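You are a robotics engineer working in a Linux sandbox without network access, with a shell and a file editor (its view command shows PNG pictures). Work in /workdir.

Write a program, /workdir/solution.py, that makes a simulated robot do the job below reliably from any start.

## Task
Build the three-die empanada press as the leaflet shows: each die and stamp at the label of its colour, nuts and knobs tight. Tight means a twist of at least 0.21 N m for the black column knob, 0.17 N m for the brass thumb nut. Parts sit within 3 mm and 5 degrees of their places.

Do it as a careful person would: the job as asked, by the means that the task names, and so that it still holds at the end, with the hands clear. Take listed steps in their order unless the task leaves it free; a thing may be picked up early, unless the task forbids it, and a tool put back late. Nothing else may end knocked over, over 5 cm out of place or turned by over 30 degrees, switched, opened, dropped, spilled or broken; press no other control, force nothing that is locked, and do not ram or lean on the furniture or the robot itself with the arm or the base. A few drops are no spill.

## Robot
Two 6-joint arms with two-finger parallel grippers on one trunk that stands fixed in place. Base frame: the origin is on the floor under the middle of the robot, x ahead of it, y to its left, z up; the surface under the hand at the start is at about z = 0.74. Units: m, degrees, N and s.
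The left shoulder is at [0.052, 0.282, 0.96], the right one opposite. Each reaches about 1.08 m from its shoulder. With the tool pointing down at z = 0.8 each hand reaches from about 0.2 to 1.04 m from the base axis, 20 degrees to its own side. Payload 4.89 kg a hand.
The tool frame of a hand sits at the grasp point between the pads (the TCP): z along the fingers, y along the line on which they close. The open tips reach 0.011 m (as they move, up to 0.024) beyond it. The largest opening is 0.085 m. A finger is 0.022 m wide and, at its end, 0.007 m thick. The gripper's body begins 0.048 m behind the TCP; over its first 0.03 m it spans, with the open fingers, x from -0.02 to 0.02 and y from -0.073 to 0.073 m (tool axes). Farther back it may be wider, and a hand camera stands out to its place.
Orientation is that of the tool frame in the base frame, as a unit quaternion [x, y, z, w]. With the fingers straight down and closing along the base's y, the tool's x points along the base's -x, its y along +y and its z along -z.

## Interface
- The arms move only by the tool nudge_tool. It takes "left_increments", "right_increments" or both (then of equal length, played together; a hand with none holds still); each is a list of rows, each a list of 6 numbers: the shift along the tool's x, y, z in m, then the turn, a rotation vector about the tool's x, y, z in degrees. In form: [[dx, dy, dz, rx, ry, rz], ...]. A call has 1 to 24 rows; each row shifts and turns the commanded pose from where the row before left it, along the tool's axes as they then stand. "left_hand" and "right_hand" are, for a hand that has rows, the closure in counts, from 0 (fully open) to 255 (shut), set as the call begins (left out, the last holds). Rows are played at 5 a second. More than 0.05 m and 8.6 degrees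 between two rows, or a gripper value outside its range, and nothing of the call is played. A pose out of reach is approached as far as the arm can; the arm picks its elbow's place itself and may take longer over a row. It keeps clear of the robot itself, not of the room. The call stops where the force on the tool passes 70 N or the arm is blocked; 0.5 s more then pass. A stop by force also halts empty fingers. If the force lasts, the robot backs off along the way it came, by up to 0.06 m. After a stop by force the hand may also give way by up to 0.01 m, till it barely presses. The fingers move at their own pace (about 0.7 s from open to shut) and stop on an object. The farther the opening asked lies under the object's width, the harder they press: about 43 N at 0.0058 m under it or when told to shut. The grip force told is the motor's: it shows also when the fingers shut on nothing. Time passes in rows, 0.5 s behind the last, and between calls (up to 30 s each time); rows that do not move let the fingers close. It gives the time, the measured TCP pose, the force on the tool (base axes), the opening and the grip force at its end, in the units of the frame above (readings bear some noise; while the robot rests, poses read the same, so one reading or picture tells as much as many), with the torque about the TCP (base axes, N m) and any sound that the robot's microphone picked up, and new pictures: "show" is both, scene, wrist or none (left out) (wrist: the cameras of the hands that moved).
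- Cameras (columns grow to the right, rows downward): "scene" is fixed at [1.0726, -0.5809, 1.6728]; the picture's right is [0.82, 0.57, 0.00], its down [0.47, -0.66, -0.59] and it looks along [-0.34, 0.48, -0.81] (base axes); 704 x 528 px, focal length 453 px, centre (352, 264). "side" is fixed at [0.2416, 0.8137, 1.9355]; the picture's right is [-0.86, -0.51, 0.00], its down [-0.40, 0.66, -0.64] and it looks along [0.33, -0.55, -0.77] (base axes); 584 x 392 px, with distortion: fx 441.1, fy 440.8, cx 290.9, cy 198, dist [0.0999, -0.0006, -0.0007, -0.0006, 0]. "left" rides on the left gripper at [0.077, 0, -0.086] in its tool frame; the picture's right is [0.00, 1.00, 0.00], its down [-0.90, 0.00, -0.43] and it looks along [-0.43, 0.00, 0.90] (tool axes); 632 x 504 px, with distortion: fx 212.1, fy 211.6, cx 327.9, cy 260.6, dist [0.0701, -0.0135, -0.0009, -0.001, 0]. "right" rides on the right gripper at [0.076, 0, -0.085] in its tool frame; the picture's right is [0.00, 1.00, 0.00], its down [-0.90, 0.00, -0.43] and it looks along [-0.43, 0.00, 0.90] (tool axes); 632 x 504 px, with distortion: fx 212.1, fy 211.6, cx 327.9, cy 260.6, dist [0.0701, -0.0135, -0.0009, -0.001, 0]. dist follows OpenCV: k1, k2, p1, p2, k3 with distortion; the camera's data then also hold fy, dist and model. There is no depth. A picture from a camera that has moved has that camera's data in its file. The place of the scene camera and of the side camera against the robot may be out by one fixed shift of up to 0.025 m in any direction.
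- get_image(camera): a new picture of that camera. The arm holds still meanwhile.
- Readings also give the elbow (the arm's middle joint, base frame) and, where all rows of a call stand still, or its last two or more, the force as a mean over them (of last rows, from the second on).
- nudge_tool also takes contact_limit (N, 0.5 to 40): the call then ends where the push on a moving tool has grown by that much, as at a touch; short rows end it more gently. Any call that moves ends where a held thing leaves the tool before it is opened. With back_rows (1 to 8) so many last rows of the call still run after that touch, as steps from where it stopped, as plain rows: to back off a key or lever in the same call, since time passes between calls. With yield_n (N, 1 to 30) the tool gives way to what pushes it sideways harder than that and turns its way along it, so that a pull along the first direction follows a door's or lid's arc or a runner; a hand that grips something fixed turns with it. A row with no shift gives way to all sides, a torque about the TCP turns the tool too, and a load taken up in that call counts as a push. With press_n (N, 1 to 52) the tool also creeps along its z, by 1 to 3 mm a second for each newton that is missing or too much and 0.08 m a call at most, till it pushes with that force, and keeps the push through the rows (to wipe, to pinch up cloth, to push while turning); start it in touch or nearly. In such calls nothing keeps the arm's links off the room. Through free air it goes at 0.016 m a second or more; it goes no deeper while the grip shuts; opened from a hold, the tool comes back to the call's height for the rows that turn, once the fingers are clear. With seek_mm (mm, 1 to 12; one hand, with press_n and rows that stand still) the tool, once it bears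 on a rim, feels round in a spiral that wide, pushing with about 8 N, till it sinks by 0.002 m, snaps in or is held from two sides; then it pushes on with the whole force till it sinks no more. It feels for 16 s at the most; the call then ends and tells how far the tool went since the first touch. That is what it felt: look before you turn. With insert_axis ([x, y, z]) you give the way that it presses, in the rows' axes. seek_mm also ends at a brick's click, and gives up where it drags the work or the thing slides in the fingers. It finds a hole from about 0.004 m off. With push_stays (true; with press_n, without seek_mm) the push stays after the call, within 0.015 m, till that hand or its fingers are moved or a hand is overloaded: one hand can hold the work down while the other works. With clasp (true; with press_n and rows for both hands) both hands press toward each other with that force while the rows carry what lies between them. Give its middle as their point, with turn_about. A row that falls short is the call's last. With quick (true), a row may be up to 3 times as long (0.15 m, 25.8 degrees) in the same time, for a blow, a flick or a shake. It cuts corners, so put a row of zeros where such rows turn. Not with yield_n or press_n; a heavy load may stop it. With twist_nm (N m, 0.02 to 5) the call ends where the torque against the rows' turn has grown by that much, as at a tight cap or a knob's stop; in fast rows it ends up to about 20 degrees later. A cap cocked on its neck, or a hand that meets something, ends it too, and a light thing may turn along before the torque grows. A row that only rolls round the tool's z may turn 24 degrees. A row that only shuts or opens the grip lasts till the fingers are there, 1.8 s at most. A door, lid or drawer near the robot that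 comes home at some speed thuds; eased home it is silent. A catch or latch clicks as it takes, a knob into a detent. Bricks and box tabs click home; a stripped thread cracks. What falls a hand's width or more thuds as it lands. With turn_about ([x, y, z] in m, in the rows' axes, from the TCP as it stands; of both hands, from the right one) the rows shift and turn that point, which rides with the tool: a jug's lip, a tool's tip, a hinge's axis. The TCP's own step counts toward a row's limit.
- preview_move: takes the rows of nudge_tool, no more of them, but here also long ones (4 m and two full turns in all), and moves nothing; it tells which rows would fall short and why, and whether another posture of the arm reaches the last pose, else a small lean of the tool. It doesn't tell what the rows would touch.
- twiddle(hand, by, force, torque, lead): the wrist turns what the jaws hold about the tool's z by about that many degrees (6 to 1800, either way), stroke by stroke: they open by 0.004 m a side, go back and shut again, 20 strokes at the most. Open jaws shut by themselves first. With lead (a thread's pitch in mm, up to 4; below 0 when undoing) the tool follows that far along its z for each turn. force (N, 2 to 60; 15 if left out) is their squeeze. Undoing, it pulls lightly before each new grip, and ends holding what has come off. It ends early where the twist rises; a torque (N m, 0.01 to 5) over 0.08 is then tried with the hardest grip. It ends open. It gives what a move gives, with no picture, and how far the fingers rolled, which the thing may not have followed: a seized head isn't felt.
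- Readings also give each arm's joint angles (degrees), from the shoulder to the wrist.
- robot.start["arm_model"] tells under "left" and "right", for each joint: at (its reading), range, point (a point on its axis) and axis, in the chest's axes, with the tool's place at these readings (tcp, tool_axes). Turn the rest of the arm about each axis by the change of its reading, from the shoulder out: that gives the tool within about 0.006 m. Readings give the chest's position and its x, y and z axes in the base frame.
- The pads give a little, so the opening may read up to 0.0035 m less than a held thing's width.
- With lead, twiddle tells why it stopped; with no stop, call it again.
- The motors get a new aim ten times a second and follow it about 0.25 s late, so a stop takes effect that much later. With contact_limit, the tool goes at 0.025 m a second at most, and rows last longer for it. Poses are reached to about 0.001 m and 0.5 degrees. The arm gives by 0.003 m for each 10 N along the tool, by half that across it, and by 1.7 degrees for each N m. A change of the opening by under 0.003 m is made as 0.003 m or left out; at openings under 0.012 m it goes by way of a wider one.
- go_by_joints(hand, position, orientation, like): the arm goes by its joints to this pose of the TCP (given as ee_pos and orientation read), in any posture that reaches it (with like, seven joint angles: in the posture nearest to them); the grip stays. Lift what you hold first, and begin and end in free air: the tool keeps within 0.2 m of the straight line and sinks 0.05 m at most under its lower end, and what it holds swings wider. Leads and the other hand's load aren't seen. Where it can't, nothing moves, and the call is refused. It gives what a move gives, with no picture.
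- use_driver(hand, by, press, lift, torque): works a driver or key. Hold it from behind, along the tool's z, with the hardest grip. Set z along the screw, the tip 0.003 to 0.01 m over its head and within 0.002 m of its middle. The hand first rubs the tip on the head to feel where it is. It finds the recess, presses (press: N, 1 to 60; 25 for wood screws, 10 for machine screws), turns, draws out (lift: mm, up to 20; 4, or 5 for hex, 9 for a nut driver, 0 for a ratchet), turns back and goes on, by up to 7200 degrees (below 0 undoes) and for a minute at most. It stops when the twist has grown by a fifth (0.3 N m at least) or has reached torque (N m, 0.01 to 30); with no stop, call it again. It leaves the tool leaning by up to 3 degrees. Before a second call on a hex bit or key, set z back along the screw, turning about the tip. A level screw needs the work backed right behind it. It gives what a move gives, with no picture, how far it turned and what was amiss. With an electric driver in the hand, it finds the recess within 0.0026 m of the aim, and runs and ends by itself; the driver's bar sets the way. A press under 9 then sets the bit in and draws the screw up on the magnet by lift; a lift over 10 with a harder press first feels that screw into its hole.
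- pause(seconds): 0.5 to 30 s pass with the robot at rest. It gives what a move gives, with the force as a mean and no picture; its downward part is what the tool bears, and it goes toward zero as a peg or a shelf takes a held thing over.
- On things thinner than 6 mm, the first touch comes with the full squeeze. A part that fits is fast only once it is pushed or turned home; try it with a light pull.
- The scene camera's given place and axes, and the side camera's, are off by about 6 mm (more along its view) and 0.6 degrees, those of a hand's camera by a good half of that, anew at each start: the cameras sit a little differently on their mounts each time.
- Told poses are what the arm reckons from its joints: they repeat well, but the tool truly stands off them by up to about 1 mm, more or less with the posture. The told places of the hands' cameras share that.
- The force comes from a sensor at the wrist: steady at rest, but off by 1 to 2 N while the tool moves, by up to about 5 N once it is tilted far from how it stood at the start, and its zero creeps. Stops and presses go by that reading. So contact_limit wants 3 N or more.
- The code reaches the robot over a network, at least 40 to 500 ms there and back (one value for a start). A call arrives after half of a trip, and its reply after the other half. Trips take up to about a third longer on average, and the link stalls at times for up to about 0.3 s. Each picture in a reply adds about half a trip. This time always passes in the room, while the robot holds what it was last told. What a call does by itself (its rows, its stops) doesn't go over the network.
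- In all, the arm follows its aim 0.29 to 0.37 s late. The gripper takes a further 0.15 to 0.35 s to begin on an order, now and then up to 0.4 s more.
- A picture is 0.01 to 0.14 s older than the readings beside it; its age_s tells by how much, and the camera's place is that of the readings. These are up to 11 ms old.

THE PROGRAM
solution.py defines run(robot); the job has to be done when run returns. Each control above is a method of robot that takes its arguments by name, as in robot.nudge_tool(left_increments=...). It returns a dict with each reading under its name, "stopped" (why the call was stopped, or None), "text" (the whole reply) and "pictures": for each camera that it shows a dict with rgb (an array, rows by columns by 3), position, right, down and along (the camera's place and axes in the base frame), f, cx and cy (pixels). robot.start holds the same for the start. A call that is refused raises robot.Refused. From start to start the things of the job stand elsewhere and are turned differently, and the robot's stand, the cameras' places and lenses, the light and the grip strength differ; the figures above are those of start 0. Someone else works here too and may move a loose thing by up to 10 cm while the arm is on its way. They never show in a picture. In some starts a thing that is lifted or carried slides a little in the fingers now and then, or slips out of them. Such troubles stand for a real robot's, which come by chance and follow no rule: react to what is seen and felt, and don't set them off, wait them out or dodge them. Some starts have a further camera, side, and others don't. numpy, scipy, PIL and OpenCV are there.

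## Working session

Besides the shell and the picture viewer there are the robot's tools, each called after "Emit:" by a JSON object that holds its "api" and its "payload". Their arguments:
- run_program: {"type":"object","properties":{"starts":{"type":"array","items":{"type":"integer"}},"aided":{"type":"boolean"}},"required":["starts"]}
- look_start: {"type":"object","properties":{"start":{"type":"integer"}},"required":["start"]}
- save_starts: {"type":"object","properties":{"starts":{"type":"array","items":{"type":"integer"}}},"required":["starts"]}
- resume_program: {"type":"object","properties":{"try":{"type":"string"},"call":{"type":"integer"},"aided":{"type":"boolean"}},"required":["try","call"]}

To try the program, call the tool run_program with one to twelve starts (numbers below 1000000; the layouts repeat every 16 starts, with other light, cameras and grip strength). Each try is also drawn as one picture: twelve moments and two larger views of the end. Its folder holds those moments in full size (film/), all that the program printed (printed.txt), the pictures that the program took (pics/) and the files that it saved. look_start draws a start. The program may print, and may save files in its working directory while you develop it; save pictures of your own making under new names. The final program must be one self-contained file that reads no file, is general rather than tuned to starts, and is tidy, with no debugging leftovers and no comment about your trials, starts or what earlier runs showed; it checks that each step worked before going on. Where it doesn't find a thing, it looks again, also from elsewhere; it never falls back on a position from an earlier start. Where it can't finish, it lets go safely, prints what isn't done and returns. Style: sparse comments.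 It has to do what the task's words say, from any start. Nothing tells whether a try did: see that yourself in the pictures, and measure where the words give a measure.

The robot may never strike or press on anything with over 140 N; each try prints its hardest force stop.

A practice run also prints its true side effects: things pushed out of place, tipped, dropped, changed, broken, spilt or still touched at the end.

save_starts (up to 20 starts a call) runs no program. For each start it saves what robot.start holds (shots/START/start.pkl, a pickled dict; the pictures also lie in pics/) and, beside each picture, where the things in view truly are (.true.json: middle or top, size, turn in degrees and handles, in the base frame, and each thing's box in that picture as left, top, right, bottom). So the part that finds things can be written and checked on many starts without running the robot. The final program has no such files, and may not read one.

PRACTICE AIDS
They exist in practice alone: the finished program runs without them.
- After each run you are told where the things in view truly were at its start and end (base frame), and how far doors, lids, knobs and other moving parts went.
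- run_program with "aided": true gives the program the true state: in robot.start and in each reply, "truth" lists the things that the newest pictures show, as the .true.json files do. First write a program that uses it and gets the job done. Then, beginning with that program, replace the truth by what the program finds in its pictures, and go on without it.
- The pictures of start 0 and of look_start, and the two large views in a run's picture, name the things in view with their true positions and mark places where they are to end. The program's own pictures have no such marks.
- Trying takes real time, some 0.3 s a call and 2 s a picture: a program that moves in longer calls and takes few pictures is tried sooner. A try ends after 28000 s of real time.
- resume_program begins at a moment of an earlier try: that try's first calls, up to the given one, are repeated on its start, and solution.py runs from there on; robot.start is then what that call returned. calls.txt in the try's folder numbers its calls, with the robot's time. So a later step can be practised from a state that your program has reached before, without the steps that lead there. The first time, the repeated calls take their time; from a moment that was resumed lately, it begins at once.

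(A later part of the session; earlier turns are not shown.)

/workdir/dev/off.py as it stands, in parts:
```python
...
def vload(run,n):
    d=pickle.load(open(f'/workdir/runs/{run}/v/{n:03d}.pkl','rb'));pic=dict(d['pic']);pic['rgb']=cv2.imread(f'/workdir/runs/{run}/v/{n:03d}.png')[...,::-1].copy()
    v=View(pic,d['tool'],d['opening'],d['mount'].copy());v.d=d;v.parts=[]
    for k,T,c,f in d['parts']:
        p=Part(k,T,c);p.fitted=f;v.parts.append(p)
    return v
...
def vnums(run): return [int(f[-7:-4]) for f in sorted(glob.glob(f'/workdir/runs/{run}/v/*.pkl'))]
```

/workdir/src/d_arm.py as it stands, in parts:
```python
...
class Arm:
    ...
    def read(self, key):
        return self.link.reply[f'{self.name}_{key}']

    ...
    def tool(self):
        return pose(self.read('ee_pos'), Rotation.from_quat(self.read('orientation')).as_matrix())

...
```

```bash
cd /workdir; cat src/d_arm.py src/e_plan.py
```

```text
# ---------------------------------------------------------------- moving an arm

SHUT, WIDE = 0.0, 0.085


class Dropped(Failed):
    """The part has left the fingers."""


class Link:
    """The robot and its latest reply."""

    def __init__(self, robot):
        self.robot, self.reply = robot, robot.start

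    def call(self, control, **arguments):
        try:
            self.reply = getattr(self.robot, control)(**arguments)
        except self.robot.Refused as refusal:
            raise Failed(f'the robot refused a move ({refusal})')
        return self.reply


class Arm:
    def __init__(self, link, name):
        self.link, self.name, self.side = link, name, 1 if name == 'left' else -1
        self.mount = np.zeros(6)
        self.frames = {}
        self.flipped = self.parked = False
        self.aim = self.tool
        self.held = self.in_hand = self.held_width = None

    def read(self, key):
        return self.link.reply[f'{self.name}_{key}']

    @property
    def tool(self):
        return pose(self.read('ee_pos'), Rotation.from_quat(self.read('orientation')).as_matrix())

    @property
    def opening(self):
        return float(np.clip(self.read('grip_width'), SHUT, WIDE))

    @property
    def force(self):
        return np.array(self.link.reply.get(f'{self.name}_mean force') or self.read('wrist_force'))

    def joints(self, T):
        return joints_for(self.side, T, self.flipped)

    def view(self):
        return View(self.link.reply['pictures'][self.name], self.tool, self.opening, self.mount)

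    def play(self, poses, opening=None, rest=0, look=False, **options):
        """Moves through the poses, after setting the grip. Returns why it stopped early, if it did."""
        step, turn = (0.09, 20) if options.get('quick') else (0.046, 8.5)
        path = [self.aim] * (1 if opening is None else 2)
        for T in poses:
            path += between(path[-1], T, step, turn)
        path += [path[-1]] * max(rest, 2 * look, 2 - len(path))
        if opening is not None:
            options[f'{self.name}_hand'] = counts(opening)
        self.parked = False
        for first in range(0, len(path) - 1, 24):
            piece = path[first:first + 25]
            steps = [inverse(a) @ b for a, b in zip(piece, piece[1:])]
            rows = [np.round(np.r_[s[:3, 3], np.degrees(rotvec(s[:3, :3]))], 7).tolist() for s in steps]
            if look and first + 25 >= len(path):
                options['show'] = 'wrist'
            stopped = self.link.call('nudge_tool', **{f'{self.name}_increments': rows}, **options)['stopped']
            self.aim = piece[-1]
            if stopped:
                self.aim = self.nearest(piece)
            if 'press_n' in options or self.distance(self.aim) > 6 * MM:
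                self.aim = self.tool
                if not stopped and 'press_n' not in options:
                    stopped = 'the hand fell short of its aim'
            if self.held and opening in (None, SHUT) and self.opening < min(self.held_width - 5 * MM,
                                                                           0.6 * self.held_width):
                part, self.held = self.held, None
                part.T = self.tool @ self.in_hand
                raise Dropped(f'the {part} slipped out of the {self.name} hand')
            if stopped:
                return stopped
        return None

    def distance(self, T):
        off = inverse(T) @ self.tool
        return np.linalg.norm(off[:3, 3]) + 0.1 * np.linalg.norm(rotvec(off[:3, :3]))

    def nearest(self, path):
        a, b = min(zip(path, path[1:]), key=lambda ends: self.distance(ends[0]) + self.distance(ends[1]))
        return min([a] + between(a, b, max(0.2 * MM, np.linalg.norm((b - a)[:3, 3]) / 30), 0.3), key=self.distance)

    def move(self, poses, **options):
        """A move through free air; returns the view at its end where one is asked for."""
        stopped = self.play(poses, **options)
        if stopped:
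            raise Failed(f'the {self.name} arm was stopped: {stopped}')
        return self.view() if options.get('look') else None

    def trimmed(self, goal, gain=1.0):
        """Takes the present error off the next move, so that the measured pose ends at the goal."""
        error = self.tool @ inverse(self.aim)
        self.aim = pose(self.aim[:3, 3] + gain * (self.tool - self.aim)[:3, 3],
                        from_rotvec(gain * rotvec(error[:3, :3])) @ self.aim[:3, :3])
        return goal

    def feel(self, goal, limit=5.0, step=3 * MM, **options):
        """Goes straight to the goal unless it touches something. Returns whether it touched."""
        return self.play(between(self.aim, goal, step, 2), contact_limit=limit, **options) is not None

    def down_axis(self):
        return np.round(self.aim[:3, :3].T @ -UP, 5).tolist()

    def change_wrist(self, T, flipped):
        q = joints_for(self.side, T, flipped)
        if q is None:
            raise Failed('no posture for turning the wrist over')
        self.link.call('go_by_joints', hand=self.name, position=T[:3, 3].tolist(),
                       orientation=Rotation.from_matrix(T[:3, :3]).as_quat().tolist(), like=q.tolist())
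        self.flipped, self.aim, self.parked = self.read('joint angles')[5] < 0, self.tool, False
        if self.flipped != flipped or self.distance(T) > 10 * MM:
            raise Failed('the wrist did not turn over')


# ---------------------------------------------------------------- planning

ALL_ROUND = tuple(range(-180, 180, 15))
ACROSS_STUD = (60, 75, 85, 95, 105, 120, -60, -75, -85, -95, -105, -120)
# Per kind: where the pads meet (x, y), the height of their lowest corner, the width there (all mm),
# and the headings of the hand against the part.
GRIPS = {
    'die': [((0, -6), 10, 76, (90, -90)), ((0, 0), 6, 48, (0, 180))],
    'pad': [((-1, 5.8), 6, 51.8, (77, -103)), ((1, 5.8), 6, 51.8, (103, -77)), ((0, 0), 2.5, 26.8, (0, 180))],
    'spring': [((0, 0), 33, 22, ALL_ROUND)],
    'platen': [((x, 0), 22, 5.7, ACROSS_STUD) for x in (-40, 40)],
    'collar': [((0, 0), 1.5, 26, ALL_ROUND)],
    'knob': [((0, 0), 7, 32, ALL_ROUND)],
    'stamp': [((0, 0), 23.5, 28, ALL_ROUND)],
    'bar': [((x, 0), 1.5, 24, (0, 180)) for x in (-70, 70, 0)],
    'nut': [((0, 0), 5, 24, ALL_ROUND)],
}
SHALLOW_DIE_GRIP = [((0, -4), 14, 76, (90,))]
# The lean and spin of the hand, and what they cost: the camera sees best from above the part.
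STANCES = ((45, 180, 0), (35, 180, 0.1), (52, 180, 0.5), (22, 180, 0.6), (10, 180, 0.9),
           (0, 0, 1.0), (15, 0, 1.2), (30, 0, 1.5), (47, 0, 2.5))


def pads_at(point, heading, lean, spin, width):
    """The tool pose that has the pads' lowest corner level with the point, and the point between them."""
    R, lying = tool_axes(heading, lean, spin), tool_axes(heading, lean, 0)
    corner = tip_reach(width) * R[:, 2] + 11 * MM * lying[:, 0]
    back = 11 * MM * max(0.0, 1 - lean / 45) * rz(heading)[:, 0]
    return pose(np.asarray(point) - back - corner, R)


class Grip:
    """A way for one arm to hold a part: G is the tool's pose in the part's frame."""

    def __init__(self, arm, G, width, cost, family=None, heading=0):
        self.arm, self.G, self.width, self.cost, self.family, self.heading = arm, G, width, cost, family, heading
        self.opening = min(WIDE, width + 14 * MM)


def grips_of(arms, table):
    return [Grip(arm, pads_at(np.r_[xy, z] * MM, heading, lean, spin, width * MM), width * MM, cost,
                 (arm.name, xy, z, lean, spin), heading)
            for arm in arms for xy, z, width, headings in table for lean, spin, cost in STANCES
            for heading in headings]


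class Room:
    """What stands where, and which poses and ways are free."""

    def __init__(self, arms):
        self.arms, self.parts, self.base, self.table, self.spots = arms, [], None, TABLE_Z, []

    def others(self, *parts):
        held = [arm.held for arm in self.arms]
        return [p for p in self.parts + [self.base] if p and p not in parts and p not in held]

    def mark_bench(self):
        """Takes the table to reach as far as things stand on it, and lays out spots for regripping."""
        corners = np.vstack([apply(p.T, p.shape.corners) for p in self.others()])
        self.bench = cv2.convexHull(np.float32(corners[:, :2]))
        grid = np.mgrid[BENCH_LOW[0]:self.base.T[0, 3]:0.03, BENCH_LOW[1]:BENCH_HIGH[1]:0.03].reshape(2, -1).T
        self.spots = [xy for xy in grid if cv2.pointPolygonTest(self.bench, tuple(map(float, xy)), True) > 0.015]

    def gap(self, balls, parts):
        """The least distance from the balls to these parts and to the leaflet behind the base."""
        gap = 1.0
        low = (balls[:, :3] - balls[:, 3:]).min(0)
        high = (balls[:, :3] + balls[:, 3:]).max(0)
        for part in parts:
            reach = part.shape.radius + part.shape.height + 0.03
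            if (part.T[:3, 3] < low - reach).any() or (part.T[:3, 3] > high + reach).any():
                continue
            points = apply(inverse(part.T), balls[:, :3])
            for prism in part.shape.prisms:
                near = (np.maximum(prism.low - points, points - prism.high).max(1) - balls[:, 3]) < 0.03
                if near.any():
                    gap = min(gap, (prism.distance(points[near]) - balls[near, 3]).min())
        if self.base:
            p = apply(inverse(self.base.T), balls[:, :3])
            leaflet = np.maximum(0.89 * (0.105 + 0.5 * p[:, 2] - p[:, 1]), np.abs(p[:, 0]) - 0.3)
            gap = min(gap, (leaflet - balls[:, 3]).min())
        return gap

    def body(self, arm, T, q, opening):
        hand = hand_balls(round(opening / MM))
        return np.c_[apply(T, hand[:, :3]), hand[:, 3]], arm_at(arm.side, q)[1]

    def free(self, arm, T, opening, parts, margin, floor=0.0, load=None):
        """The joint angles for this pose, if the arm and its load keep the margin from the parts there."""
        q = arm.joints(T)
        if q is None:
            return None
        hand, links = self.body(arm, T, q, opening)
        if load is not None:
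            hand = np.vstack([hand, np.c_[apply(T, load), np.zeros(len(load))]])
        if (hand[:, 2] - hand[:, 3]).min() < self.table + floor or (links[:, 2] - links[:, 3]).min() < self.table + 0.012:
            return None
        return q if self.gap(hand, parts) > margin and self.gap(links, parts) > max(margin, 4 * MM) else None

    def way(self, arm, start, goal, opening, part=None, in_hand=None):
        """Poses that lead up from the start, across, and down to the goal, as low as is safe."""
        parts, load = self.others(part), None
        if part:
            load = apply(in_hand, np.vstack([part.shape.edges[:, :3], part.shape.corners]))
        for height in np.arange(min(start[2, 3], goal[2, 3]), 1.13, 0.02):
            a, b = (shifted(T, UP * max(0, height - T[2, 3])) for T in (start, goal))
            qa, qb = (self.free(arm, T, opening, parts, 0.014, 0.02, load) for T in (a, b))
            if qa is None or qb is None:
                continue
            for path in self.crossings(arm, a, b, qa, qb, part is not None):
                if all(self.free(arm, T, opening, parts, 0.014, 0.02, load) is not None for T in path):
                    return (between(start, a, 0.025, 8) + [a] + path[(len(path) + 1) % 2::2] + [b]
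                            + between(b, goal, 0.025, 8))
        return None

    def crossings(self, arm, a, b, qa, qb, loaded):
        """Ways from a to b: straight with the load kept level, or else by the joints."""
        turn = b[:3, :3] @ a[:3, :3].T
        if loaded and turn[2, 2] > 0.97:
            for yaw in sorted((yaw_of(turn) + k for k in (-360, 0, 360)), key=abs)[:2]:
                rest = rotvec(rz(-yaw) @ turn)
                n = math.ceil(max(np.linalg.norm((b - a)[:3, 3]) / 0.021, abs(yaw) / 4, 1))
                path = [pose(a[:3, 3] + (b - a)[:3, 3] * f, rz(yaw * f) @ from_rotvec(rest * f) @ a[:3, :3])
                        for f in np.arange(1, n + 1) / n]
                q = [qa] + [arm.joints(T) for T in path]
                if all(j is not None for j in q) and np.abs(np.diff(q, axis=0)).max() < 30:
                    yield path
                    return
        else:
            turning = np.linalg.norm((qb - qa)[[0, 5, 6]]) + abs((qb - qa) @ [0, 1, 0, 1, -1, 0, 0])
            reach = np.linalg.norm((b - a)[:3, 3]) / (0.021 if loaded else 0.03)
            n = math.ceil(max(reach, turning / (4 if loaded else 9), 1))
            yield [arm_at(arm.side, qa + (qb - qa) * k / n)[0] for k in range(1, n + 1)]

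    def rated(self, grips, T, part, margin, lift=0.0):
        """Those grips that can take or leave the part at this pose, cheapest first, with their cost."""
        parts, options = self.others(part), []
        for grip in grips:
            tool = shifted(T @ grip.G, UP * lift)
            q = grip.arm.joints(tool)
            if q is not None and grip.arm.joints(shifted(tool, UP * 0.06)) is not None:
                strain = max(0, 35 - q[3]) / 15 + max(0, abs(q[6]) - 167) / 5 + abs(q[5] - 90) / 90
                options.append((grip.cost + strain, grip, tool))
        for cost, grip, tool in sorted(options, key=lambda o: o[0]):
            if all(self.free(grip.arm, tool, w, parts, margin) is not None for w in (grip.opening, grip.width)):
                yield cost, grip

    def carries(self, part, grip, source, target):
        return self.way(grip.arm, source @ grip.G, target @ grip.G, grip.width, part, inverse(grip.G)) is not None

    def plan(self, part, seat):
        """A grip for the part, the pose to bring it to, and whether that is its seat or a spot for regripping."""
        finals = list(self.rated(grips_of(seat.arms, seat.grips), seat.T, part, 0.4 * MM, seat.release))
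        if not finals:
            raise Failed(f'no hand reaches the place of the {part}')
        takes = list(self.rated(grips_of(self.arms, GRIPS[part.kind] + seat.grips[:seat.special]), part.T, part,
                                0.4 * MM if part.T[2, 3] > self.table + 0.01 else 4 * MM))
        pairs = []
        for (cost, take), (more, final) in itertools.product(takes, finals):
            twist = final.heading - take.heading
            if take.family == final.family and (not seat.period or twist % seat.period == 0):
                target = seat.T @ pose(R=rz(twist))
                pairs.append((cost + 2 * more + abs(wrap(yaw_of(target) - yaw_of(part.T))) / 150, take, target))
        for _, take, target in sorted(pairs, key=lambda p: p[0])[:40]:
            if self.carries(part, take, part.T, shifted(target, UP * (seat.entry + 6 * MM))):
                return take, target, True
        return (*self.regrip(part, seat, takes, finals), False)

    def vacant(self, part, near):
        """Level poses of the part on bare table, nearest first."""
        for xy in sorted(self.spots, key=lambda xy: np.linalg.norm(xy - near)):
            yield pose(np.r_[xy, self.table])

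    def has_room(self, part, T):
        trial = Part(part.kind, T)
        corners = apply(T, part.shape.corners)[:, :2]
        on_table = all(cv2.pointPolygonTest(self.bench, (float(x), float(y)), True) > -5 * MM for x, y in corners)
        return on_table and not any(clash(trial, other, 0.02) for other in self.others(part))

    def regrip(self, part, seat, takes, finals):
        by_arm = [[f for _, f in finals if f.arm is arm][:4] for arm in self.arms]
        finals = [f for _, f in finals if any(f in group for group in by_arm)]
        takes = sorted(takes, key=lambda t: t[0] + 1.5 * t[1].family[3] / 45)
        takes = [t for _, t in takes]
        near = (part.T[:2, 3] + seat.T[:2, 3]) / 2 - [0.08, 0]
        tried = 0
        for spot in self.vacant(part, near):
            for final, swing in itertools.product(finals, (0, 20, -20, 40, -40)):
                T = spot @ pose(R=rz(yaw_of(seat.T) + swing))
                if not self.has_room(part, T) or not list(self.rated([final], T, part, 10 * MM)):
                    continue
                if not self.carries(part, final, T, shifted(seat.T, UP * (seat.entry + 6 * MM))):
                    continue
                tried += 1
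                for twist in np.arange(0, 360, seat.period or 45):
                    there = T @ pose(R=rz(twist))
                    for _, take in itertools.islice(self.rated(takes[:60], there, part, 6 * MM), 4):
                        if self.carries(part, take, part.T, there):
                            return take, there
                if tried > 60:
                    break
        raise Failed(f'no way to take the {part}')


class Seat:
    """Where a part goes: in the frame of its support, with the height at which it first meets its guides."""

    def __init__(self, support, xyz, entry, sure, release=0.0, period=0, grips=None, arms=None):
        self.support, self.local = support, pose(xyz)
        self.entry, self.sure, self.release, self.period = entry * MM, sure * MM, release * MM, period
        self.grips, self.special, self.arms, self.T = grips, len(grips or ()), arms, None
```

```bash
cd /workdir; cat src/f_job.py src/g_steps.py; cat dev/hook.py dev/mk.sh dev/off.py
```

```text
# ---------------------------------------------------------------- handling parts

class Handler:
    """Looks for parts, takes them and puts them into their seats."""

    def __init__(self, robot):
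        self.link = Link(robot)
        self.arms = [Arm(self.link, 'left'), Arm(self.link, 'right')]
        self.room = Room(self.arms)
        self.flavours = None

    def note(self, *words):
        pass

    def partner(self, arm):
        return self.arms[arm is self.arms[0]]

    def go(self, arm, goal, opening=None, alone=True, **options):
        if alone:
            self.park(self.partner(arm))
        width = max(arm.opening, opening or 0)
        path = self.room.way(arm, arm.aim, goal, width, arm.held, arm.in_hand)
        if path is None and not arm.held and not arm.flipped:
            rest = self.resting(arm)
            legs = [self.room.way(arm, a, b, width) for a, b in ((arm.aim, rest), (rest, goal))]
            path = legs[0] + legs[1] if all(legs) else None
        if path is None:
            raise Failed(f'no free way for the {arm.name} arm')
        return arm.move(path, opening=opening, quick=not arm.held, **options)

    def resting(self, arm):
        q = joints_for(arm.side, pose([0.55, 0.54 * arm.side, 1.03], tool_axes(10 * arm.side, 15, 0)))
        q[6] = np.clip(arm.read('joint angles')[6], -165, 165)
        return arm_at(arm.side, q)[0]

    def park(self, arm):
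        if not arm.parked:
            self.go(arm, self.resting(arm), alone=False)
            arm.parked = True

    def look_from(self, arm, point, heading, lean, spin, **options):
        """A view from about this pose, or None where the arm cannot get there."""
        for swing in (0, 10, 20, -10, 30, -20):
            T = pose(point, tool_axes(heading + swing * arm.side, lean, spin))
            if self.room.free(arm, T, WIDE, self.room.others(), 0.015, 0.022) is not None:
                return self.go(arm, T, WIDE if arm.opening < 0.08 else None, look=True, **options)
        return None

    # ------------------------------------------------------------ survey

    def survey(self):
        room, views = self.room, {arm: [] for arm in self.arms}
        room.table = TABLE_Z + 0.055

        def look(arm, *where, **options):
            view = self.look_from(arm, *where, **options)
            if view:
                views[arm].append(view)

        def all_views():
            return [view for arm in self.arms for view in views[arm]]

        for x, lean in ((0.72, 12), (0.8, 25)):
            for arm, y in itertools.product(self.arms, (0.2, 0.48)):
                look(arm, [x, 0.03 + y * arm.side, 1.0], 0, lean, 0, alone=False)
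                arm.parked = True
            found = find_base(all_views(), TABLE_Z)
            if found:
                break
        else:
            raise Failed('the base of the press is not in sight')
        base, self.flavours = found
        room.base = Part('base', base)
        room.base.fitted = True
        facing = yaw_of(base) + 90
        for arm in self.arms:
            for across, back, z, heading, lean, spin in (
                    (0.06, 0.07, 0.14, 0, 25, 0), (0.11, 0.04, 0.16, 0, 20, -90), (0.08, 0.11, 0.105, 10, 45, 180),
                    (-0.04, 0.12, 0.105, -8, 45, 180)):
                look(arm, apply(base, [-across * arm.side, -back, z]), facing + heading * arm.side, lean,
                     spin * arm.side)
            rough, _ = calibrate(views[arm], base, self.flavours, 5 * MM)
            spot = apply(rough, [-0.09 * arm.side, 0.025, SHAPES['base'].top])
            felt = shifted(rough, UP * self.touch(arm, spot, 6 * MM))
            self.note('rough', rough[:3, 3] / MM, (felt - rough)[2, 3] / MM)
            for y in (0.2, 0.46):
                look(arm, [base[0, 3] - 0.27, 0.03 + y * arm.side, 0.97], 15 * arm.side, 25, 180)
            arm.parked = True
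            arm.frames['base'], error = calibrate(views[arm], felt, self.flavours, 0)
            self.note('cal', arm.name, arm.frames['base'][:3, 3] / MM, yaw_of(arm.frames['base']), error,
                      arm.mount[:3] / MM, np.degrees(arm.mount[3:]))
        a, b = (arm.frames['base'] for arm in self.arms)
        room.base.T = between(a, b, 1, 90)[0]
        room.base.T[:3, 3] = (a + b)[:3, 3] / 2
        room.table = room.base.T[2, 3]
        room.parts = detect(STOCK, all_views(), room.table, [room.base])
        room.mark_bench()

    # ------------------------------------------------------------ keeping track

    def refit(self, part, views, reaches=(7, 4, 2.5, 1.5)):
        """Updates the pose of a part that lies on the table. Returns whether it is still there."""
        T, share, count = fit(part.shape, part.T, views, lying_freely(part.shape), self.room.others(part), reaches)
        self.note('refit', part, (T - part.T)[:2, 3] / MM, wrap(yaw_of(T) - yaw_of(part.T)), share, count)
        if share < 0.5 or not could_be(part.kind, tint_of(part.shape, T, views)):
            return False
        part.T = T
        return True

    def find_again(self, part):
        """Looks for a part that is not where it was, first nearby and then all over the table."""
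        room, centre, views = self.room, part.T[:2, 3].copy(), []
        known = room.others(part)
        sides = sorted(self.arms, key=lambda a: -a.side * centre[1])
        x, y = min(max(centre[0] - 0.16, 0.55), 0.82), centre[1]
        nearby = [(sides[0], x, y + dy) for dy in (0, 0.13, -0.13)]
        far = [(arm, x, 0.03 + y * arm.side) for arm in sides for x, y in ((0.6, 0.12), (0.8, 0.3), (0.6, 0.48))]
        for k, (arm, x, y) in enumerate(nearby + far):
            view = self.look_from(arm, [x, y, 0.96], 10 * arm.side, 25, 180)
            if view is None:
                continue
            views.append(view)
            low, high = (centre - 0.22, centre + 0.22) if k < len(nearby) else (BENCH_LOW, BENCH_HIGH)
            for other in detect({part.kind: STOCK[part.kind]}, views, room.table, known, low, high):
                if other.colour == part.colour:
                    self.note('found', part, other.T[:2, 3], other.info)
                    part.T = other.T
                    return
        raise Failed(f'the {part} is not in sight')

    def check_hold(self, arm, view):
        """Measures how the part sits in the fingers."""
        part = arm.held
        T = view.tool @ arm.in_hand
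        closing = view.tool[:3, 1]
        axes = rz(math.degrees(math.atan2(closing[1], closing[0])) - 90)
        twist = {'pad': 3, 'platen': 2}.get(part.kind, 0.3 if part.shape.period else 0)
        spread = leeway((3, 0.4, 1.5), (0.5, 2, twist))
        seen, share, count = fit(part.shape, T, [view], spread, close=True, axes=axes)
        self.note('hold', part, (seen - T)[:3, 3] @ axes / MM, np.degrees(rotvec((seen @ inverse(T))[:3, :3])) @ axes,
                  share, count)
        if share > 0.45:
            if tilt_of(seen) < 2.5:
                seen = turned(seen, rz(yaw_of(seen)) @ seen[:3, :3].T, apply(seen, part.shape.centre))
            arm.in_hand = inverse(view.tool) @ seen

    # ------------------------------------------------------------ taking and leaving

    def take(self, part, seat):
        """Brings the part into a hand that can reach the seat. Returns that arm and the part's target pose."""
        for _ in range(8):
            grip, target, direct = self.room.plan(part, seat)
            arm, was = grip.arm, part.T
            self.note('plan', part, grip.family, grip.heading, 'direct' if direct else target[:2, 3])
            view = self.go(arm, self.viewpoint(part, grip), WIDE, look=True)
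            if not self.refit(part, [view]):
                self.find_again(part)
                continue
            if apart(was, part.T) > 4 * MM:
                continue
            self.grasp(part, grip)
            if direct:
                return arm, target
            self.set_down(arm, target)
        raise Failed(f'the {part} could not be taken')

    def viewpoint(self, part, grip):
        """A pose over the grip, stood up where the camera would otherwise see the part from the side."""
        T = shifted(part.T @ grip.G, UP * 0.045)
        if T[2, 0] < -0.1:
            upright = T @ pose(R=ry(-math.degrees(math.asin(T[2, 0]))))
            if self.room.free(grip.arm, upright, WIDE, self.room.others(), 0.01) is not None:
                return upright
        return T

    def grasp(self, part, grip):
        arm, goal = grip.arm, part.T @ grip.G
        top = part.T[2, 3] + part.shape.height
        ready = shifted(goal, UP * np.clip(top - goal[2, 3] + 0.032, 0.012, 0.04))
        arm.move([shifted(goal, UP * 0.045), ready], opening=grip.opening)
        if arm.feel(arm.trimmed(goal), 6, 4.5 * MM) and arm.tool[2, 3] > goal[2, 3] + 3 * MM:
            arm.move([shifted(goal, UP * 0.05)])
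            raise Failed(f'the fingers met something above the {part}')
        arm.move([], opening=SHUT)
        self.note('grasp', part, (arm.tool - goal)[:3, 3] / MM, arm.opening / MM, arm.force)
        if not -4 * MM < arm.opening - grip.width < 2.5 * MM or arm.opening < 2 * MM:
            arm.move([shifted(goal, UP * 0.05)], opening=grip.opening)
            raise Failed(f'the fingers missed the {part}')
        arm.held, arm.held_width, arm.in_hand = part, arm.opening, inverse(arm.tool) @ part.T
        arm.in_hand[1, 3] = inverse(grip.G)[1, 3]

    def let_go(self, arm, rise=0.04, **options):
        part, arm.held = arm.held, None
        part.T = arm.tool @ arm.in_hand
        return arm.move(between(arm.aim, shifted(arm.aim, UP * rise), 0.015, 8),
                        opening=min(WIDE, arm.held_width + 10 * MM), **options)

    def set_down(self, arm, T):
        part, goal = arm.held, T @ inverse(arm.in_hand)
        self.go(arm, shifted(goal, UP * 0.012))
        arm.feel(shifted(goal, -UP * 2 * MM), 4, 2 * MM)
        self.let_go(arm)
        part.T = pose(np.r_[part.T[:2, 3], self.room.table], rz(yaw_of(part.T)))

    def insert(self, arm, seat, target):
        """Lowers the held part into its seat, feeling for it where it does not go straight in."""
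        part = arm.held
        target = arm.frames[seat.support] @ seat.local @ inverse(seat.T) @ target

        def above(height):
            return shifted(target @ inverse(arm.in_hand), UP * height)

        def gap():
            return (arm.tool @ arm.in_hand)[2, 3] - target[2, 3]

        self.check_hold(arm, self.go(arm, above(seat.entry + 9 * MM), look=True))
        arm.move([arm.trimmed(above(seat.entry + 5 * MM))])
        if apart(arm.tool, arm.aim) > 0.35 * MM:
            arm.move([arm.trimmed(above(seat.entry + 3 * MM), 0.7)])
        self.note('aim', (arm.tool - arm.aim)[:3, 3] / MM)
        arm.feel(arm.trimmed(above(seat.release or -1.5 * MM), 0.5), 5, (4 if seat.entry > 0.025 else 2) * MM)
        self.note('down', gap() / MM, (arm.tool @ arm.in_hand - target)[:2, 3] / MM, arm.force)
        for _ in range(3):
            before = gap()
            if before < seat.release + 1.8 * MM:
                break
            arm.play([], rest=2, press_n=8, seek_mm=4, insert_axis=arm.down_axis())
            self.note('seek', gap() / MM, (arm.tool @ arm.in_hand - target)[:2, 3] / MM, arm.force)
            if gap() > before - MM:
                break
        if gap() > seat.sure:
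            arm.move([above(seat.entry + 9 * MM)])
            raise Failed(f'the {part} did not go in')
        return target

    def inspect(self, part, target, view):
        spread = leeway((2, 2, 3), (3, 3, 3 if part.shape.period else 0))
        T, share, count = fit(part.shape, target, [view], spread, self.room.others(part))
        self.note('inspect', part, (T - target)[:3, 3] / MM, tilt_of(T), wrap(yaw_of(T) - yaw_of(target)), share, count)

    def touch(self, arm, point, doubt=4 * MM, force=4):
        """Presses on a point with the shut finger tips. Returns how far above it they came to rest."""
        options = []
        for swing, (lean, spin, cost) in itertools.product(range(-60, 61, 10), STANCES):
            goal = pads_at(point, swing, lean, spin, SHUT)
            q = arm.joints(shifted(goal, -UP * doubt))
            if q is not None and q[3] > 15:
                options.append((cost + np.abs(q - arm.read('joint angles')).max() / 40, goal))
        for _, goal in sorted(options, key=lambda o: o[0]):
            if self.room.free(arm, shifted(goal, UP * 0.012), SHUT, self.room.others(), 3 * MM, -1) is not None:
                break
        else:
            raise Failed('the finger tips cannot get to the spot')
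        self.go(arm, shifted(goal, UP * (doubt + 6 * MM)), SHUT)
        if not arm.feel(shifted(goal, -UP * doubt), force, 2 * MM, rest=1):
            arm.move([shifted(goal, UP * 0.03)])
            raise Failed('the finger tips felt nothing')
        height = arm.tool[2, 3] - goal[2, 3]
        self.note('touch', height / MM, arm.force)
        arm.move([shifted(goal, UP * 0.03)])
        return height


# ---------------------------------------------------------------- the job

class Job(Handler):
    def seat(self, kind, support, x, y, z, entry, sure, **more):
        seat = Seat(support, (x, y * MM, z * MM), entry, sure, **more)
        seat.grips, seat.arms = seat.grips or GRIPS[kind], seat.arms or self.arms
        seat.T = self.arms[0].frames[support] @ seat.local
        return seat

    def choose(self, kind, seat, colour=None):
        loose = [p for p in self.room.parts if p.kind == kind and not p.fitted and colour in (None, p.colour)]
        if not loose:
            raise Failed(f'no loose {kind} is in sight')
        return max(loose, key=lambda p: -apply(inverse(self.room.base.T), p.T[:3, 3])[0])

    def place(self, kind, seat, colour=None, tamp=None):
        part = self.choose(kind, seat, colour)
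        arm, target = self.take(part, seat)
        target = self.insert(arm, seat, target)
        view = self.let_go(arm, look=True)
        part.T, part.fitted = target, True
        self.inspect(part, target, view)
        if tamp:
            self.touch(arm, apply(target, np.array(tamp) * MM), force=8)
        return part

    def die(self, k):
        shallow = dict(release=6.5, grips=SHALLOW_DIE_GRIP) if k == 1 else {}
        seat = self.seat('die', 'base', STATIONS[k], 0, 18, 7, 8 if k == 1 else 3.5, period=360, **shallow)
        self.place('die', seat, self.flavours[k], (0, -17, 20) if k == 1 else None)

    def pad(self, k):
        self.place('pad', self.seat('pad', 'base', STATIONS[k], 3, 28, 10, 8, release=5.5, period=360),
                   tamp=(0, 2, 12))

    def spring(self, k):
        self.place('spring', self.seat('spring', 'base', COLUMNS[k], 0, 18, 85, 10))

    def platen(self):
        self.place('platen', self.seat('platen', 'base', 0, 0, 69, 31, 6, period=360))

    def collar(self, k):
        self.place('collar', self.seat('collar', 'base', COLUMNS[k], 0, 83, 20, 10))

    def steps(self):
        return ([('look the table over', self.survey, ())]
                + [(f'die {k + 1}', self.die, (k,)) for k in (0, 2, 1)]
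                + [(f'pad {k + 1}', self.pad, (k,)) for k in range(3)]
                + [(f'spring {k + 1}', self.spring, (k,)) for k in range(2)]
                + [('platen', self.platen, ())]
                + [(f'collar {k + 1}', self.collar, (k,)) for k in range(2)])

    def build(self, first=0):
        for name, step, arguments in self.steps()[first:]:
            step(*arguments)
            self.done(name)

    def done(self, name):
        print('done:', name)


def run(robot):
    Job(robot).build()


# ---- development hooks (not part of the final program)
import pickle, os, time, traceback, glob, json
CFG=json.load(open('/workdir/dev/cfg.json'))
def fmt(w):
    if isinstance(w,np.ndarray): return '['+' '.join('%.4g'%round(float(x),3 if np.abs(w).max()<1.2 and len(w)==2 else 2 if np.abs(w).max()<1 else 1) for x in w.ravel())+']'
    if isinstance(w,(float,np.floating)): return '%.2f'%w
    if isinstance(w,tuple): return '('+','.join(fmt(x) for x in w)+')'
    return str(w)
N=[0];LOG=[None]
def _note(self,*w):
    LOG[0].write('%d %.0f '%(N[0],self.link.reply['time'])+' '.join(fmt(x) for x in w)+'\n');LOG[0].flush()
Handler.note=_note
_call=Link.call
def call(self,control,**a):
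    r=_call(self,control,**a);N[0]+=1
    ex=[l for l in r['text'].split('\n') if not l.startswith(('left_','right_','chest','time','left joints','right joints')) and 'changed by as much as was asked' not in l]
    if ex: LOG[0].write('%d    ! %s\n'%(N[0],' | '.join(ex)[:230]))
    return r
Link.call=call
_view=Arm.view
def view(self):
    v=_view(self);os.makedirs('v',exist_ok=True)
    pic=dict(self.link.reply['pictures'][self.name]);cv2.imwrite('v/%03d.png'%N[0],np.asarray(pic.pop('rgb'))[...,2::-1])
    room=JOB[0].room
    pickle.dump(dict(pic=pic,tool=v.tool,opening=v.opening,mount=self.mount.copy(),arm=self.name,in_hand=self.in_hand,held=self.held and self.held.kind,parts=[(p.kind,p.T,p.colour,p.fitted) for p in room.others()]),open('v/%03d.pkl'%N[0],'wb'))
    return v
Arm.view=view
JOB=[None]
def dump(job,name):
    r=job.room
    st=dict(n=N[0],step=job.index,flav=job.flavours,table=r.table,base=r.base.T,bench=r.bench,spots=r.spots,parts=[{k:v for k,v in p.__dict__.items() if k!='shape'} for p in r.parts],
      arms=[dict(mount=a.mount,frames=a.frames,parked=a.parked,aim=a.aim,flipped=a.flipped) for a in job.arms])
    pickle.dump(st,open('state_%03d.pkl'%N[0],'wb'))
def restore(job,st):
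    r=job.room;job.flavours=st['flav'];r.table=st['table'];r.base=Part('base',st['base']);r.base.fitted=True;r.bench=st['bench'];r.spots=st['spots']
    for d in st['parts']:
        p=Part(d['kind'],d['T']);p.__dict__.update(d);r.parts.append(p)
    for a,d in zip(job.arms,st['arms']): a.__dict__.update(d)
    N[0]=st['n'];job.index=st['step']
def _done(self,name):
    self.index+=1;self.note('DONE',name,'cpu %.0f'%time.process_time());dump(self,name)
    if name==CFG.get('until'): raise KeyboardInterrupt
Job.done=_done
def run(robot):
    LOG[0]=open('log.txt','w');job=JOB[0]=Job(robot);job.index=0
    if robot.start['time']>0:
        best=None
        for f in glob.glob('/workdir/runs/*/state_*.pkl'):
            st=pickle.load(open(f,'rb'))
            d=sum(np.linalg.norm(a['aim'][:3,3]-b.tool[:3,3]) for a,b in zip(st['arms'],job.arms))
            if any(f.startswith('/workdir/runs/%s/state_%03d'%tuple(x)) for x in CFG.get('resume',[])) and (best is None or d<best[0]): best=(d,st,f)
        restore(job,best[1]);job.note('resumed',best[2],best[0])
    try:
        if CFG.get('script'): exec(open('/workdir/dev/'+CFG['script']).read(),dict(globals(),job=job,robot=robot))
        else: job.build(job.index)
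    except KeyboardInterrupt: pass
    except Exception:
        LOG[0].write(traceback.format_exc()[-900:]);print(traceback.format_exc()[-200:])
    LOG[0].close()
#!/bin/bash
# usage: mk.sh '<cfg json>'
cd /workdir; echo "${1:-{\}}" > dev/cfg.json; cat src/[a-z]_*.py dev/hook.py > solution.py; python3 -c "import ast;ast.parse(open('solution.py').read())"; cat dev/cfg.json
import glob,json,pickle,sys,time,re
for f in sorted(glob.glob('/workdir/src/[a-c]_*.py')): exec(compile(open(f).read(),f,'exec'))
def mount_tool(arm):
    A=np.array([[0,1,0],[-0.903,0,-0.43],[-0.43,0,0.903]]).T;u,_,v=np.linalg.svd(A)
    return pose([0.0765,0,-0.0855],u@v)
def load(path,mount=None,w=0.085):
    c=json.load(open(path.replace('.png','.json')));c['rgb']=cv2.imread(path)[...,::-1].copy()
    u,_,v=np.linalg.svd(np.array([c['right'],c['down'],c['along']],float).T)
    tool=pose(c['position'],u@v)@inverse(mount_tool(0))
    return View(c,tool,w,np.zeros(6) if mount is None else mount)
def truth(s):
    T={}
    for f in glob.glob(f'/workdir/shots/{s%16}/pics/*.true.json'):
        for t in json.load(open(f))['things']: T[(t['name'],tuple(t['centre']))]=t
    out=[]
    for t in T.values():
        n=t['name'].split();k={'platen':'platen'}.get(n[-1],n[-1])
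        out.append(Part(k,pose([t['centre'][0],t['centre'][1],0.74],rz(t['yaw'])),n[0] if k in('die','stamp') else None))
    return out
def draw(v,parts,scale=2,close=False,im=None,col=(255,0,255)):
    if im is None: im=cv2.resize(v.rgb,None,fx=scale,fy=scale,interpolation=cv2.INTER_CUBIC)
    for p in parts:
        P,_=p.shape.edges_seen(apply(inverse(p.T),v.camera[:3,3]));P=apply(p.T,P)
        if not len(P): continue
        ok=v.shows(P,[o for o in parts if o is not p],close)
        for u in (v.project(P)[ok]+0.5)*scale-0.5: cv2.circle(im,tuple(int(round(x)) for x in u),1 if scale>2 else 0,col,-1)
    return im
def save(im,f='/tmp/m.png'): cv2.imwrite(f,im[...,::-1])
def grid(ims,cols):
    h=max(i.shape[0] for i in ims);w=max(i.shape[1] for i in ims);W=np.zeros((h*((len(ims)+cols-1)//cols),w*cols,3),np.uint8)
    for k,i in enumerate(ims): W[(k//cols)*h:(k//cols)*h+i.shape[0],(k%cols)*w:(k%cols)*w+i.shape[1]]=i
    return W
def vload(run,n):
    d=pickle.load(open(f'/workdir/runs/{run}/v/{n:03d}.pkl','rb'));pic=dict(d['pic']);pic['rgb']=cv2.imread(f'/workdir/runs/{run}/v/{n:03d}.png')[...,::-1].copy()
    v=View(pic,d['tool'],d['opening'],d['mount'].copy());v.d=d;v.parts=[]
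    for k,T,c,f in d['parts']:
        p=Part(k,T,c);p.fitted=f;v.parts.append(p)
    return v
def state(run,n=None):
    f=sorted(glob.glob(f'/workdir/runs/{run}/state_*.pkl'))
    return pickle.load(open(f[0] if n is None else f[n],'rb'))
def vnums(run): return [int(f[-7:-4]) for f in sorted(glob.glob(f'/workdir/runs/{run}/v/*.pkl'))]
```

```bash
cd /workdir; for s in 0 2 14; do echo == $s; cat runs/011_start$s/log.txt | cut -c1-220; done; ls runs/011_start2 runs/011_start2/film; tail -5 runs/011_start2/calls.txt | cut -c1-300; cat dev/fake.py dev/dry.py
```

```text
== 0
10 35 touch -0.15 [0.2 1.6 1.8]
11 36 rough [929.2 30 739.8] -0.15
13 45 cal left [929.3 30 739.6] -90.06 0.13 [-1.5 -0.7 3.6] [0.12 0.06 -0.25]
19 67 touch -1.43 [1.6 -0.8 1.8]
20 68 rough [930.6 29.8 741] -1.43
22 76 cal right [931.5 29.9 739.6] -90.09 0.20 [-2.4 0.1 -8.5] [0.22 0.06 0.17]
22 76 DONE look the table over cpu 28
22 76 plan red die (left,(0,-6),10,35,180) 90 direct
23 107 refit red die [-0.269 -0.201] -0.00 0.92 95
26 114 grasp red die [-0.32 0.19 0.46] 76.00 [-0.5 -0.84 -0.8]
28 122 hold red die [1.3 -0.5 -0.1] [0.08 -0.08 0.07] 0.83 77
29 124 aim [-0.21 0.13 -0.24]
30 126 down -0.03 [0.248 0.218] [-0.1 1.7 3.8]
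31 129 inspect red die [0.21 0.31 -0.15] 0.68 -0.08 0.88 95
31 129 DONE die 1 cpu 29
31 129 plan green die (left,(0,0),6,35,180) 180 [0.73 0.28]
32 135 refit green die [-0.099 0.503] 0.06 0.91 95
35 142 grasp green die [0.19 0.12 -0.33] 48.10 [-0.23 -0.11 -0.44]
38 150 plan green die (right,(0,-6),10,45,180) 90 direct
40 158 refit green die [1.8 0.1] 0.15 0.83 95
43 165 grasp green die [-0.56 0.18 0.22] 76.00 [1.2 -0.8 1.5]
44 170 hold green die [-0.27 -0.6 -0.35] [0.11 0.47 0.15] 0.89 78
46 172 aim [-0.17 0.23 0.07]
47 174 down -0.23 [0.03 0.096] [2.2 -1 4.6]
48 177 inspect green die [0.26 0.33 -0.31] 0.73 0.30 0.92 95
48 177 DONE die 3 cpu 30
48 177 plan yellow die (right,(0,-4),14,45,180) 90 direct
49 182 refit yellow die [1.9 -0.3] 0.14 0.93 95
52 188 grasp yellow die [0.33 0.79 0.22] 76.00 [1.2 -1.1 1.8]
53 192 hold yellow die [-0.85 -0.73 -0.14] [0.12 0.59 0.16] 0.93 81
55 194 aim [0.13 0.3 0.66]
56 196 down 6.25 [-0.538 -0.262] [1.4 -0.2 0.4]
57 198 inspect yellow die [0.03 0.3 0.5] 0.62 0.00 0.96 95
Traceback (most recent call last):
  File "solution.py", line 1392, in run
    else: job.build(job.index)
          ~~~~~~~~~^^^^^^^^^^^
  File "solution.py", line 1327, in build
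    step(*arguments)
    ~~~~^^^^^^^^^^^^
  File "solution.py", line 1302, in die
    self.place('die', seat, self.flavours[k], (0, -17, 20) if k == 1 else None)
    ~~~~~~~~~~^^^^^^^^^^^^^^^^^^^^^^^^^^^^^^^^^^^^^^^^^^^^^^^^^^^^^^^^^^^^^^^^^
  File "solution.py", line 1296, in place
    self.touch(arm, apply(target, np.array(tamp) * MM), force=8)
    ~~~~~~~~~~^^^^^^^^^^^^^^^^^^^^^^^^^^^^^^^^^^^^^^^^^^^^^^^^^^
  File "solution.py", line 1266, in touch
    raise Failed('the finger tips felt nothing')
<run_path>.Failed: the finger tips felt nothing
== 2
10 32 touch 0.48 [-0.7 -0.8 0.2]
11 34 rough [981 129.5 739.7] 0.48
13 41 cal left [980.7 129.4 740.2] -89.98 0.13 [-0.3 -1.7 2] [-0.17 -0.25 0.19]
18    ! stops so far: 1, the hardest at 70 N | stopped in row 19 (right hand): the force on the tool passed its limit at 70 N (the readings are from after the stop); the commanded pose is now the measured one
ion.py", line 1327, in build
    step(*arguments)
    ~~~~^^^^^^^^^^^^
  File "solution.py", line 1093, in survey
    felt = shifted(rough, UP * self.touch(arm, spot, 6 * MM))
                               ~~~~~~~~~~^^^^^^^^^^^^^^^^^^^
  File "solution.py", line 1263, in touch
    self.go(arm, shifted(goal, UP * (doubt + 6 * MM)), SHUT)
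    ~~~~~~~^^^^^^^^^^^^^^^^^^^^^^^^^^^^^^^^^^^^^^^^^^^^^^^^^
  File "solution.py", line 1038, in go
    return arm.move(path, opening=opening, quick=not arm.held, **options)
           ~~~~~~~~^^^^^^^^^^^^^^^^^^^^^^^^^^^^^^^^^^^^^^^^^^^^^^^^^^^^^^
  File "solution.py", line 769, in move
    raise Failed(f'the {self.name} arm was stopped: {stopped}')
<run_path>.Failed: the right arm was stopped: stopped in row 19 (right hand): the force on the tool passed its limit at 70 N (the readings are from after the stop); the commanded pose is now the measured one
== 14
10 32 touch -0.62 [-2.4 0.8 1.3]
11 32 rough [1028 77.8 740.2] -0.62
13 40 cal left [1029 77.8 739.6] -90.07 0.18 [-0.1 -0.9 7.7] [-0.36 0.15 -0.48]
Traceback (most recent call last):
  File "solution.py", line 1392, in run
    else: job.build(job.index)
          ~~~~~~~~~^^^^^^^^^^^
  File "solution.py", line 1327, in build
    step(*arguments)
    ~~~~^^^^^^^^^^^^
  File "solution.py", line 1093, in survey
    felt = shifted(rough, UP * self.touch(arm, spot, 6 * MM))
                               ~~~~~~~~~~^^^^^^^^^^^^^^^^^^^
  File "solution.py", line 1262, in touch
    raise Failed('the finger tips cannot get to the spot')
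<run_path>.Failed: the finger tips cannot get to the spot
runs/011_start2:
calls.txt
film
film.png
log.txt
pics
printed.txt
solution.py
v

runs/011_start2/film:
00_0s.png
01_6s.png
02_12s.png
03_20s.png
04_25s.png
05_33s.png
06_33s.png
07_38s.png
08_46s.png
09_52s.png
10_61s.png
11_61s.png
14 45.6 s nudge_tool
15 48.8 s nudge_tool
16 52.1 s nudge_tool
17 54.7 s nudge_tool
18 60.9 s nudge_tool
# kinematic dry run of the planner on the true layouts
import glob,json,pickle,sys,time
for f in sorted(glob.glob('/workdir/src/[a-z]_*.py')): exec(compile(open(f).read(),f,'exec'))
class Fake:
    Refused=RuntimeError
    def __init__(s,st): s.start=dict(st);s.r=dict(st);s.rows=0;s.calls=0
    def nudge_tool(s,**k):
        r=s.r=dict(s.r);r['stopped']=None;s.calls+=1
        for n,sg in (('left',1),('right',-1)):
            if n+'_increments' in k:
                T=s.__dict__.get(n,pose(r[n+'_ee_pos'],Rotation.from_quat(r[n+'_orientation']).as_matrix()));s.rows+=len(k[n+'_increments'])
                for row in k[n+'_increments']:
                    lim=3 if k.get('quick') else 1
                    assert np.linalg.norm(row[:3])<0.05*lim and np.linalg.norm(row[3:])<8.6*lim,row
                    T=T@pose(row[:3],from_rotvec(np.radians(row[3:])));q=joints_for(sg,T,s.__dict__.get(n+'f',False))
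                    if q is None: print('  IK!',n,T[:3,3].round(3))
                    else:
                        if abs(q[6]-r[n+'_joint angles'][6])>40: print('  JUMP',n,q,r[n+'_joint angles'])
                        r[n+'_joint angles']=q
                s.__dict__[n]=T;r[n+'_ee_pos']=T[:3,3];r[n+'_orientation']=Rotation.from_matrix(T[:3,:3]).as_quat()
                if n+'_hand' in k: r[n+'_grip_width']=s.width if k[n+'_hand']==255 else 0.085*(1-k[n+'_hand']/255)
        return r
    def go_by_joints(s,hand,position,orientation,like):
        r=s.r=dict(s.r);s.__dict__[hand]=pose(position,Rotation.from_quat(orientation).as_matrix());s.__dict__[hand+'f']=like[5]<0
        r[hand+'_ee_pos']=position;r[hand+'_orientation']=orientation;r[hand+'_joint angles']=like;return r
exec(open('fake.py').read())
exec(open('off.py').read().split("def mount_tool")[0].split('\n')[0]);src=open('off.py').read();exec(src[src.index('def truth('):src.index('def draw(')])
B=pickle.load(open('bases.pkl','rb'))
class Dry(Job):
    def survey(self):
        r=self.room;r.base=Part('base',pose([*B[S%16],0.74],rz(-90)));r.base.fitted=True;r.parts=truth(S);self.flavours=FLAVOURS
        rng=np.random.default_rng(S)
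        if S>=16:
            for p in r.parts:
                if p.kind!='platen' and p.kind!='bar': p.T=p.T@pose(R=rz(rng.uniform(0,360)))
        r.mark_bench()
        for k in('nut','nut','knob'):
            while 1:
                p=Part(k,pose([rng.uniform(B[S%16][0]-0.3,0.95),rng.uniform(-0.45,-0.05),0.74]))
                if not any(clash(p,o,0.03) for o in r.others()): break
            r.parts.append(p)
        r.mark_bench()
        for a in self.arms: a.frames['base']=r.base.T
    def note(self,*w):
        if w[0]=='plan': self.log.append('%s:%s%d/%d%s'%(w[1].kind[:3],w[2][0][0],w[2][3],w[2][4]//180,'' if isinstance(w[4],str) else '*'))
    def refit(self,*a,**k): return True
    def check_hold(self,*a): pass
    def inspect(self,*a): return True
    def grasp(self,part,grip): self.link.robot.width=grip.width;Job.grasp(self,part,grip)
    def done(self,n): pass
Arm.view=lambda s:None
def feel(self,goal,limit=5,step=0.003,**o):
    self.play(between(self.aim,goal,step,2));return self.held is None and self.opening>0 and False
Arm.feel=feel
_t=Handler.touch
def touch(self,arm,point,doubt=0.004,force=4):
    self.link.robot.width=0
    try: _t(self,arm,point,doubt,force)
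    except Failed as e:
        if 'nothing' not in str(e): raise
    return 0
Handler.touch=touch
if __name__=='__main__':
  for S in map(int,sys.argv[1:]):
    f=Fake(pickle.load(open(f'/workdir/shots/{S%16}/start.pkl','rb')));j=Dry(f);j.log=[];t0=time.time()
    try: j.build()
    except Failed as e: j.log.append('FAIL '+str(e))
    print(S,'%.0fs rows %d calls %d'%(time.time()-t0,f.rows,f.calls),' '.join(j.log),flush=True)
```

View /workdir/start0/pics/000_scene.png

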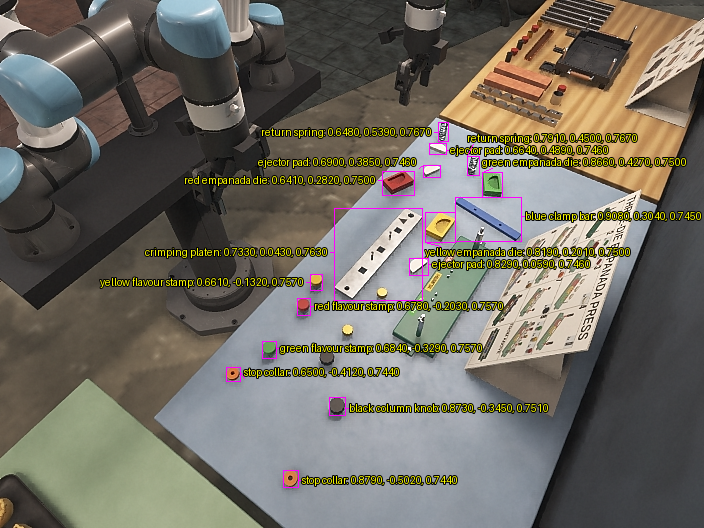

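View /workdir/runs/011_start2/film/11_61s.png

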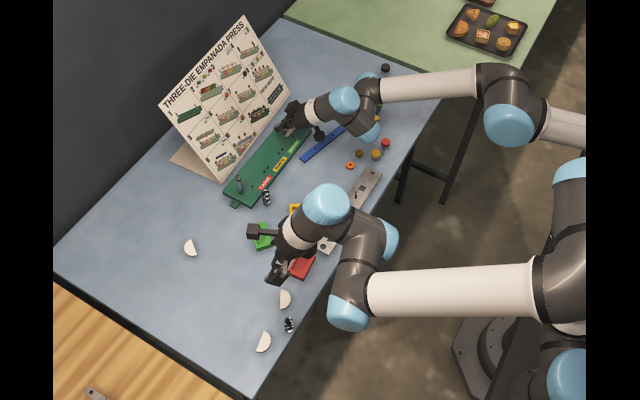

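```bash
cd /workdir; cat runs/011_start2/printed.txt | cut -c1-400; cd dev; python3 -c "
exec(open('off.py').read())
for n in vnums('011_start2'):
    v=vload('011_start2',n);print(n,v.d['arm'],v.tool[:3,3].round(3),v.tool[:3,2].round(2))
"
```

```text
h>.Failed: the right arm was stopped: stopped in row 19 (right hand): the force on the tool passed its limit at 70 N (the readings are from after the stop); the commanded pose is now the measured one

1 left [0.72 0.23 1.  ] [ 0.2  -0.   -0.98]
2 left [0.72 0.51 1.  ] [ 0.2  -0.   -0.98]
3 right [ 0.72  -0.169  1.   ] [ 0.2  -0.   -0.98]
4 right [ 0.72 -0.45  1.  ] [ 0.21 -0.   -0.98]
5 left [0.909 0.189 0.88 ] [ 0.42  0.   -0.91]
6 left [0.94 0.24 0.9 ] [ 0.34  0.   -0.94]
7 left [0.87  0.209 0.845] [ 0.69  0.13 -0.71]
8 left [0.861 0.089 0.845] [ 0.71  0.03 -0.7 ]
12 left [0.711 0.23  0.97 ] [ 0.41  0.11 -0.9 ]
13 left [0.711 0.49  0.97 ] [ 0.38  0.18 -0.91]
14 right [0.911 0.069 0.879] [ 0.42  0.01 -0.91]
15 right [0.942 0.02  0.899] [ 0.33  0.06 -0.94]
16 right [0.871 0.049 0.845] [ 0.7  -0.12 -0.71]
17 right [0.86  0.169 0.845] [ 0.7   0.1  -0.71]
```

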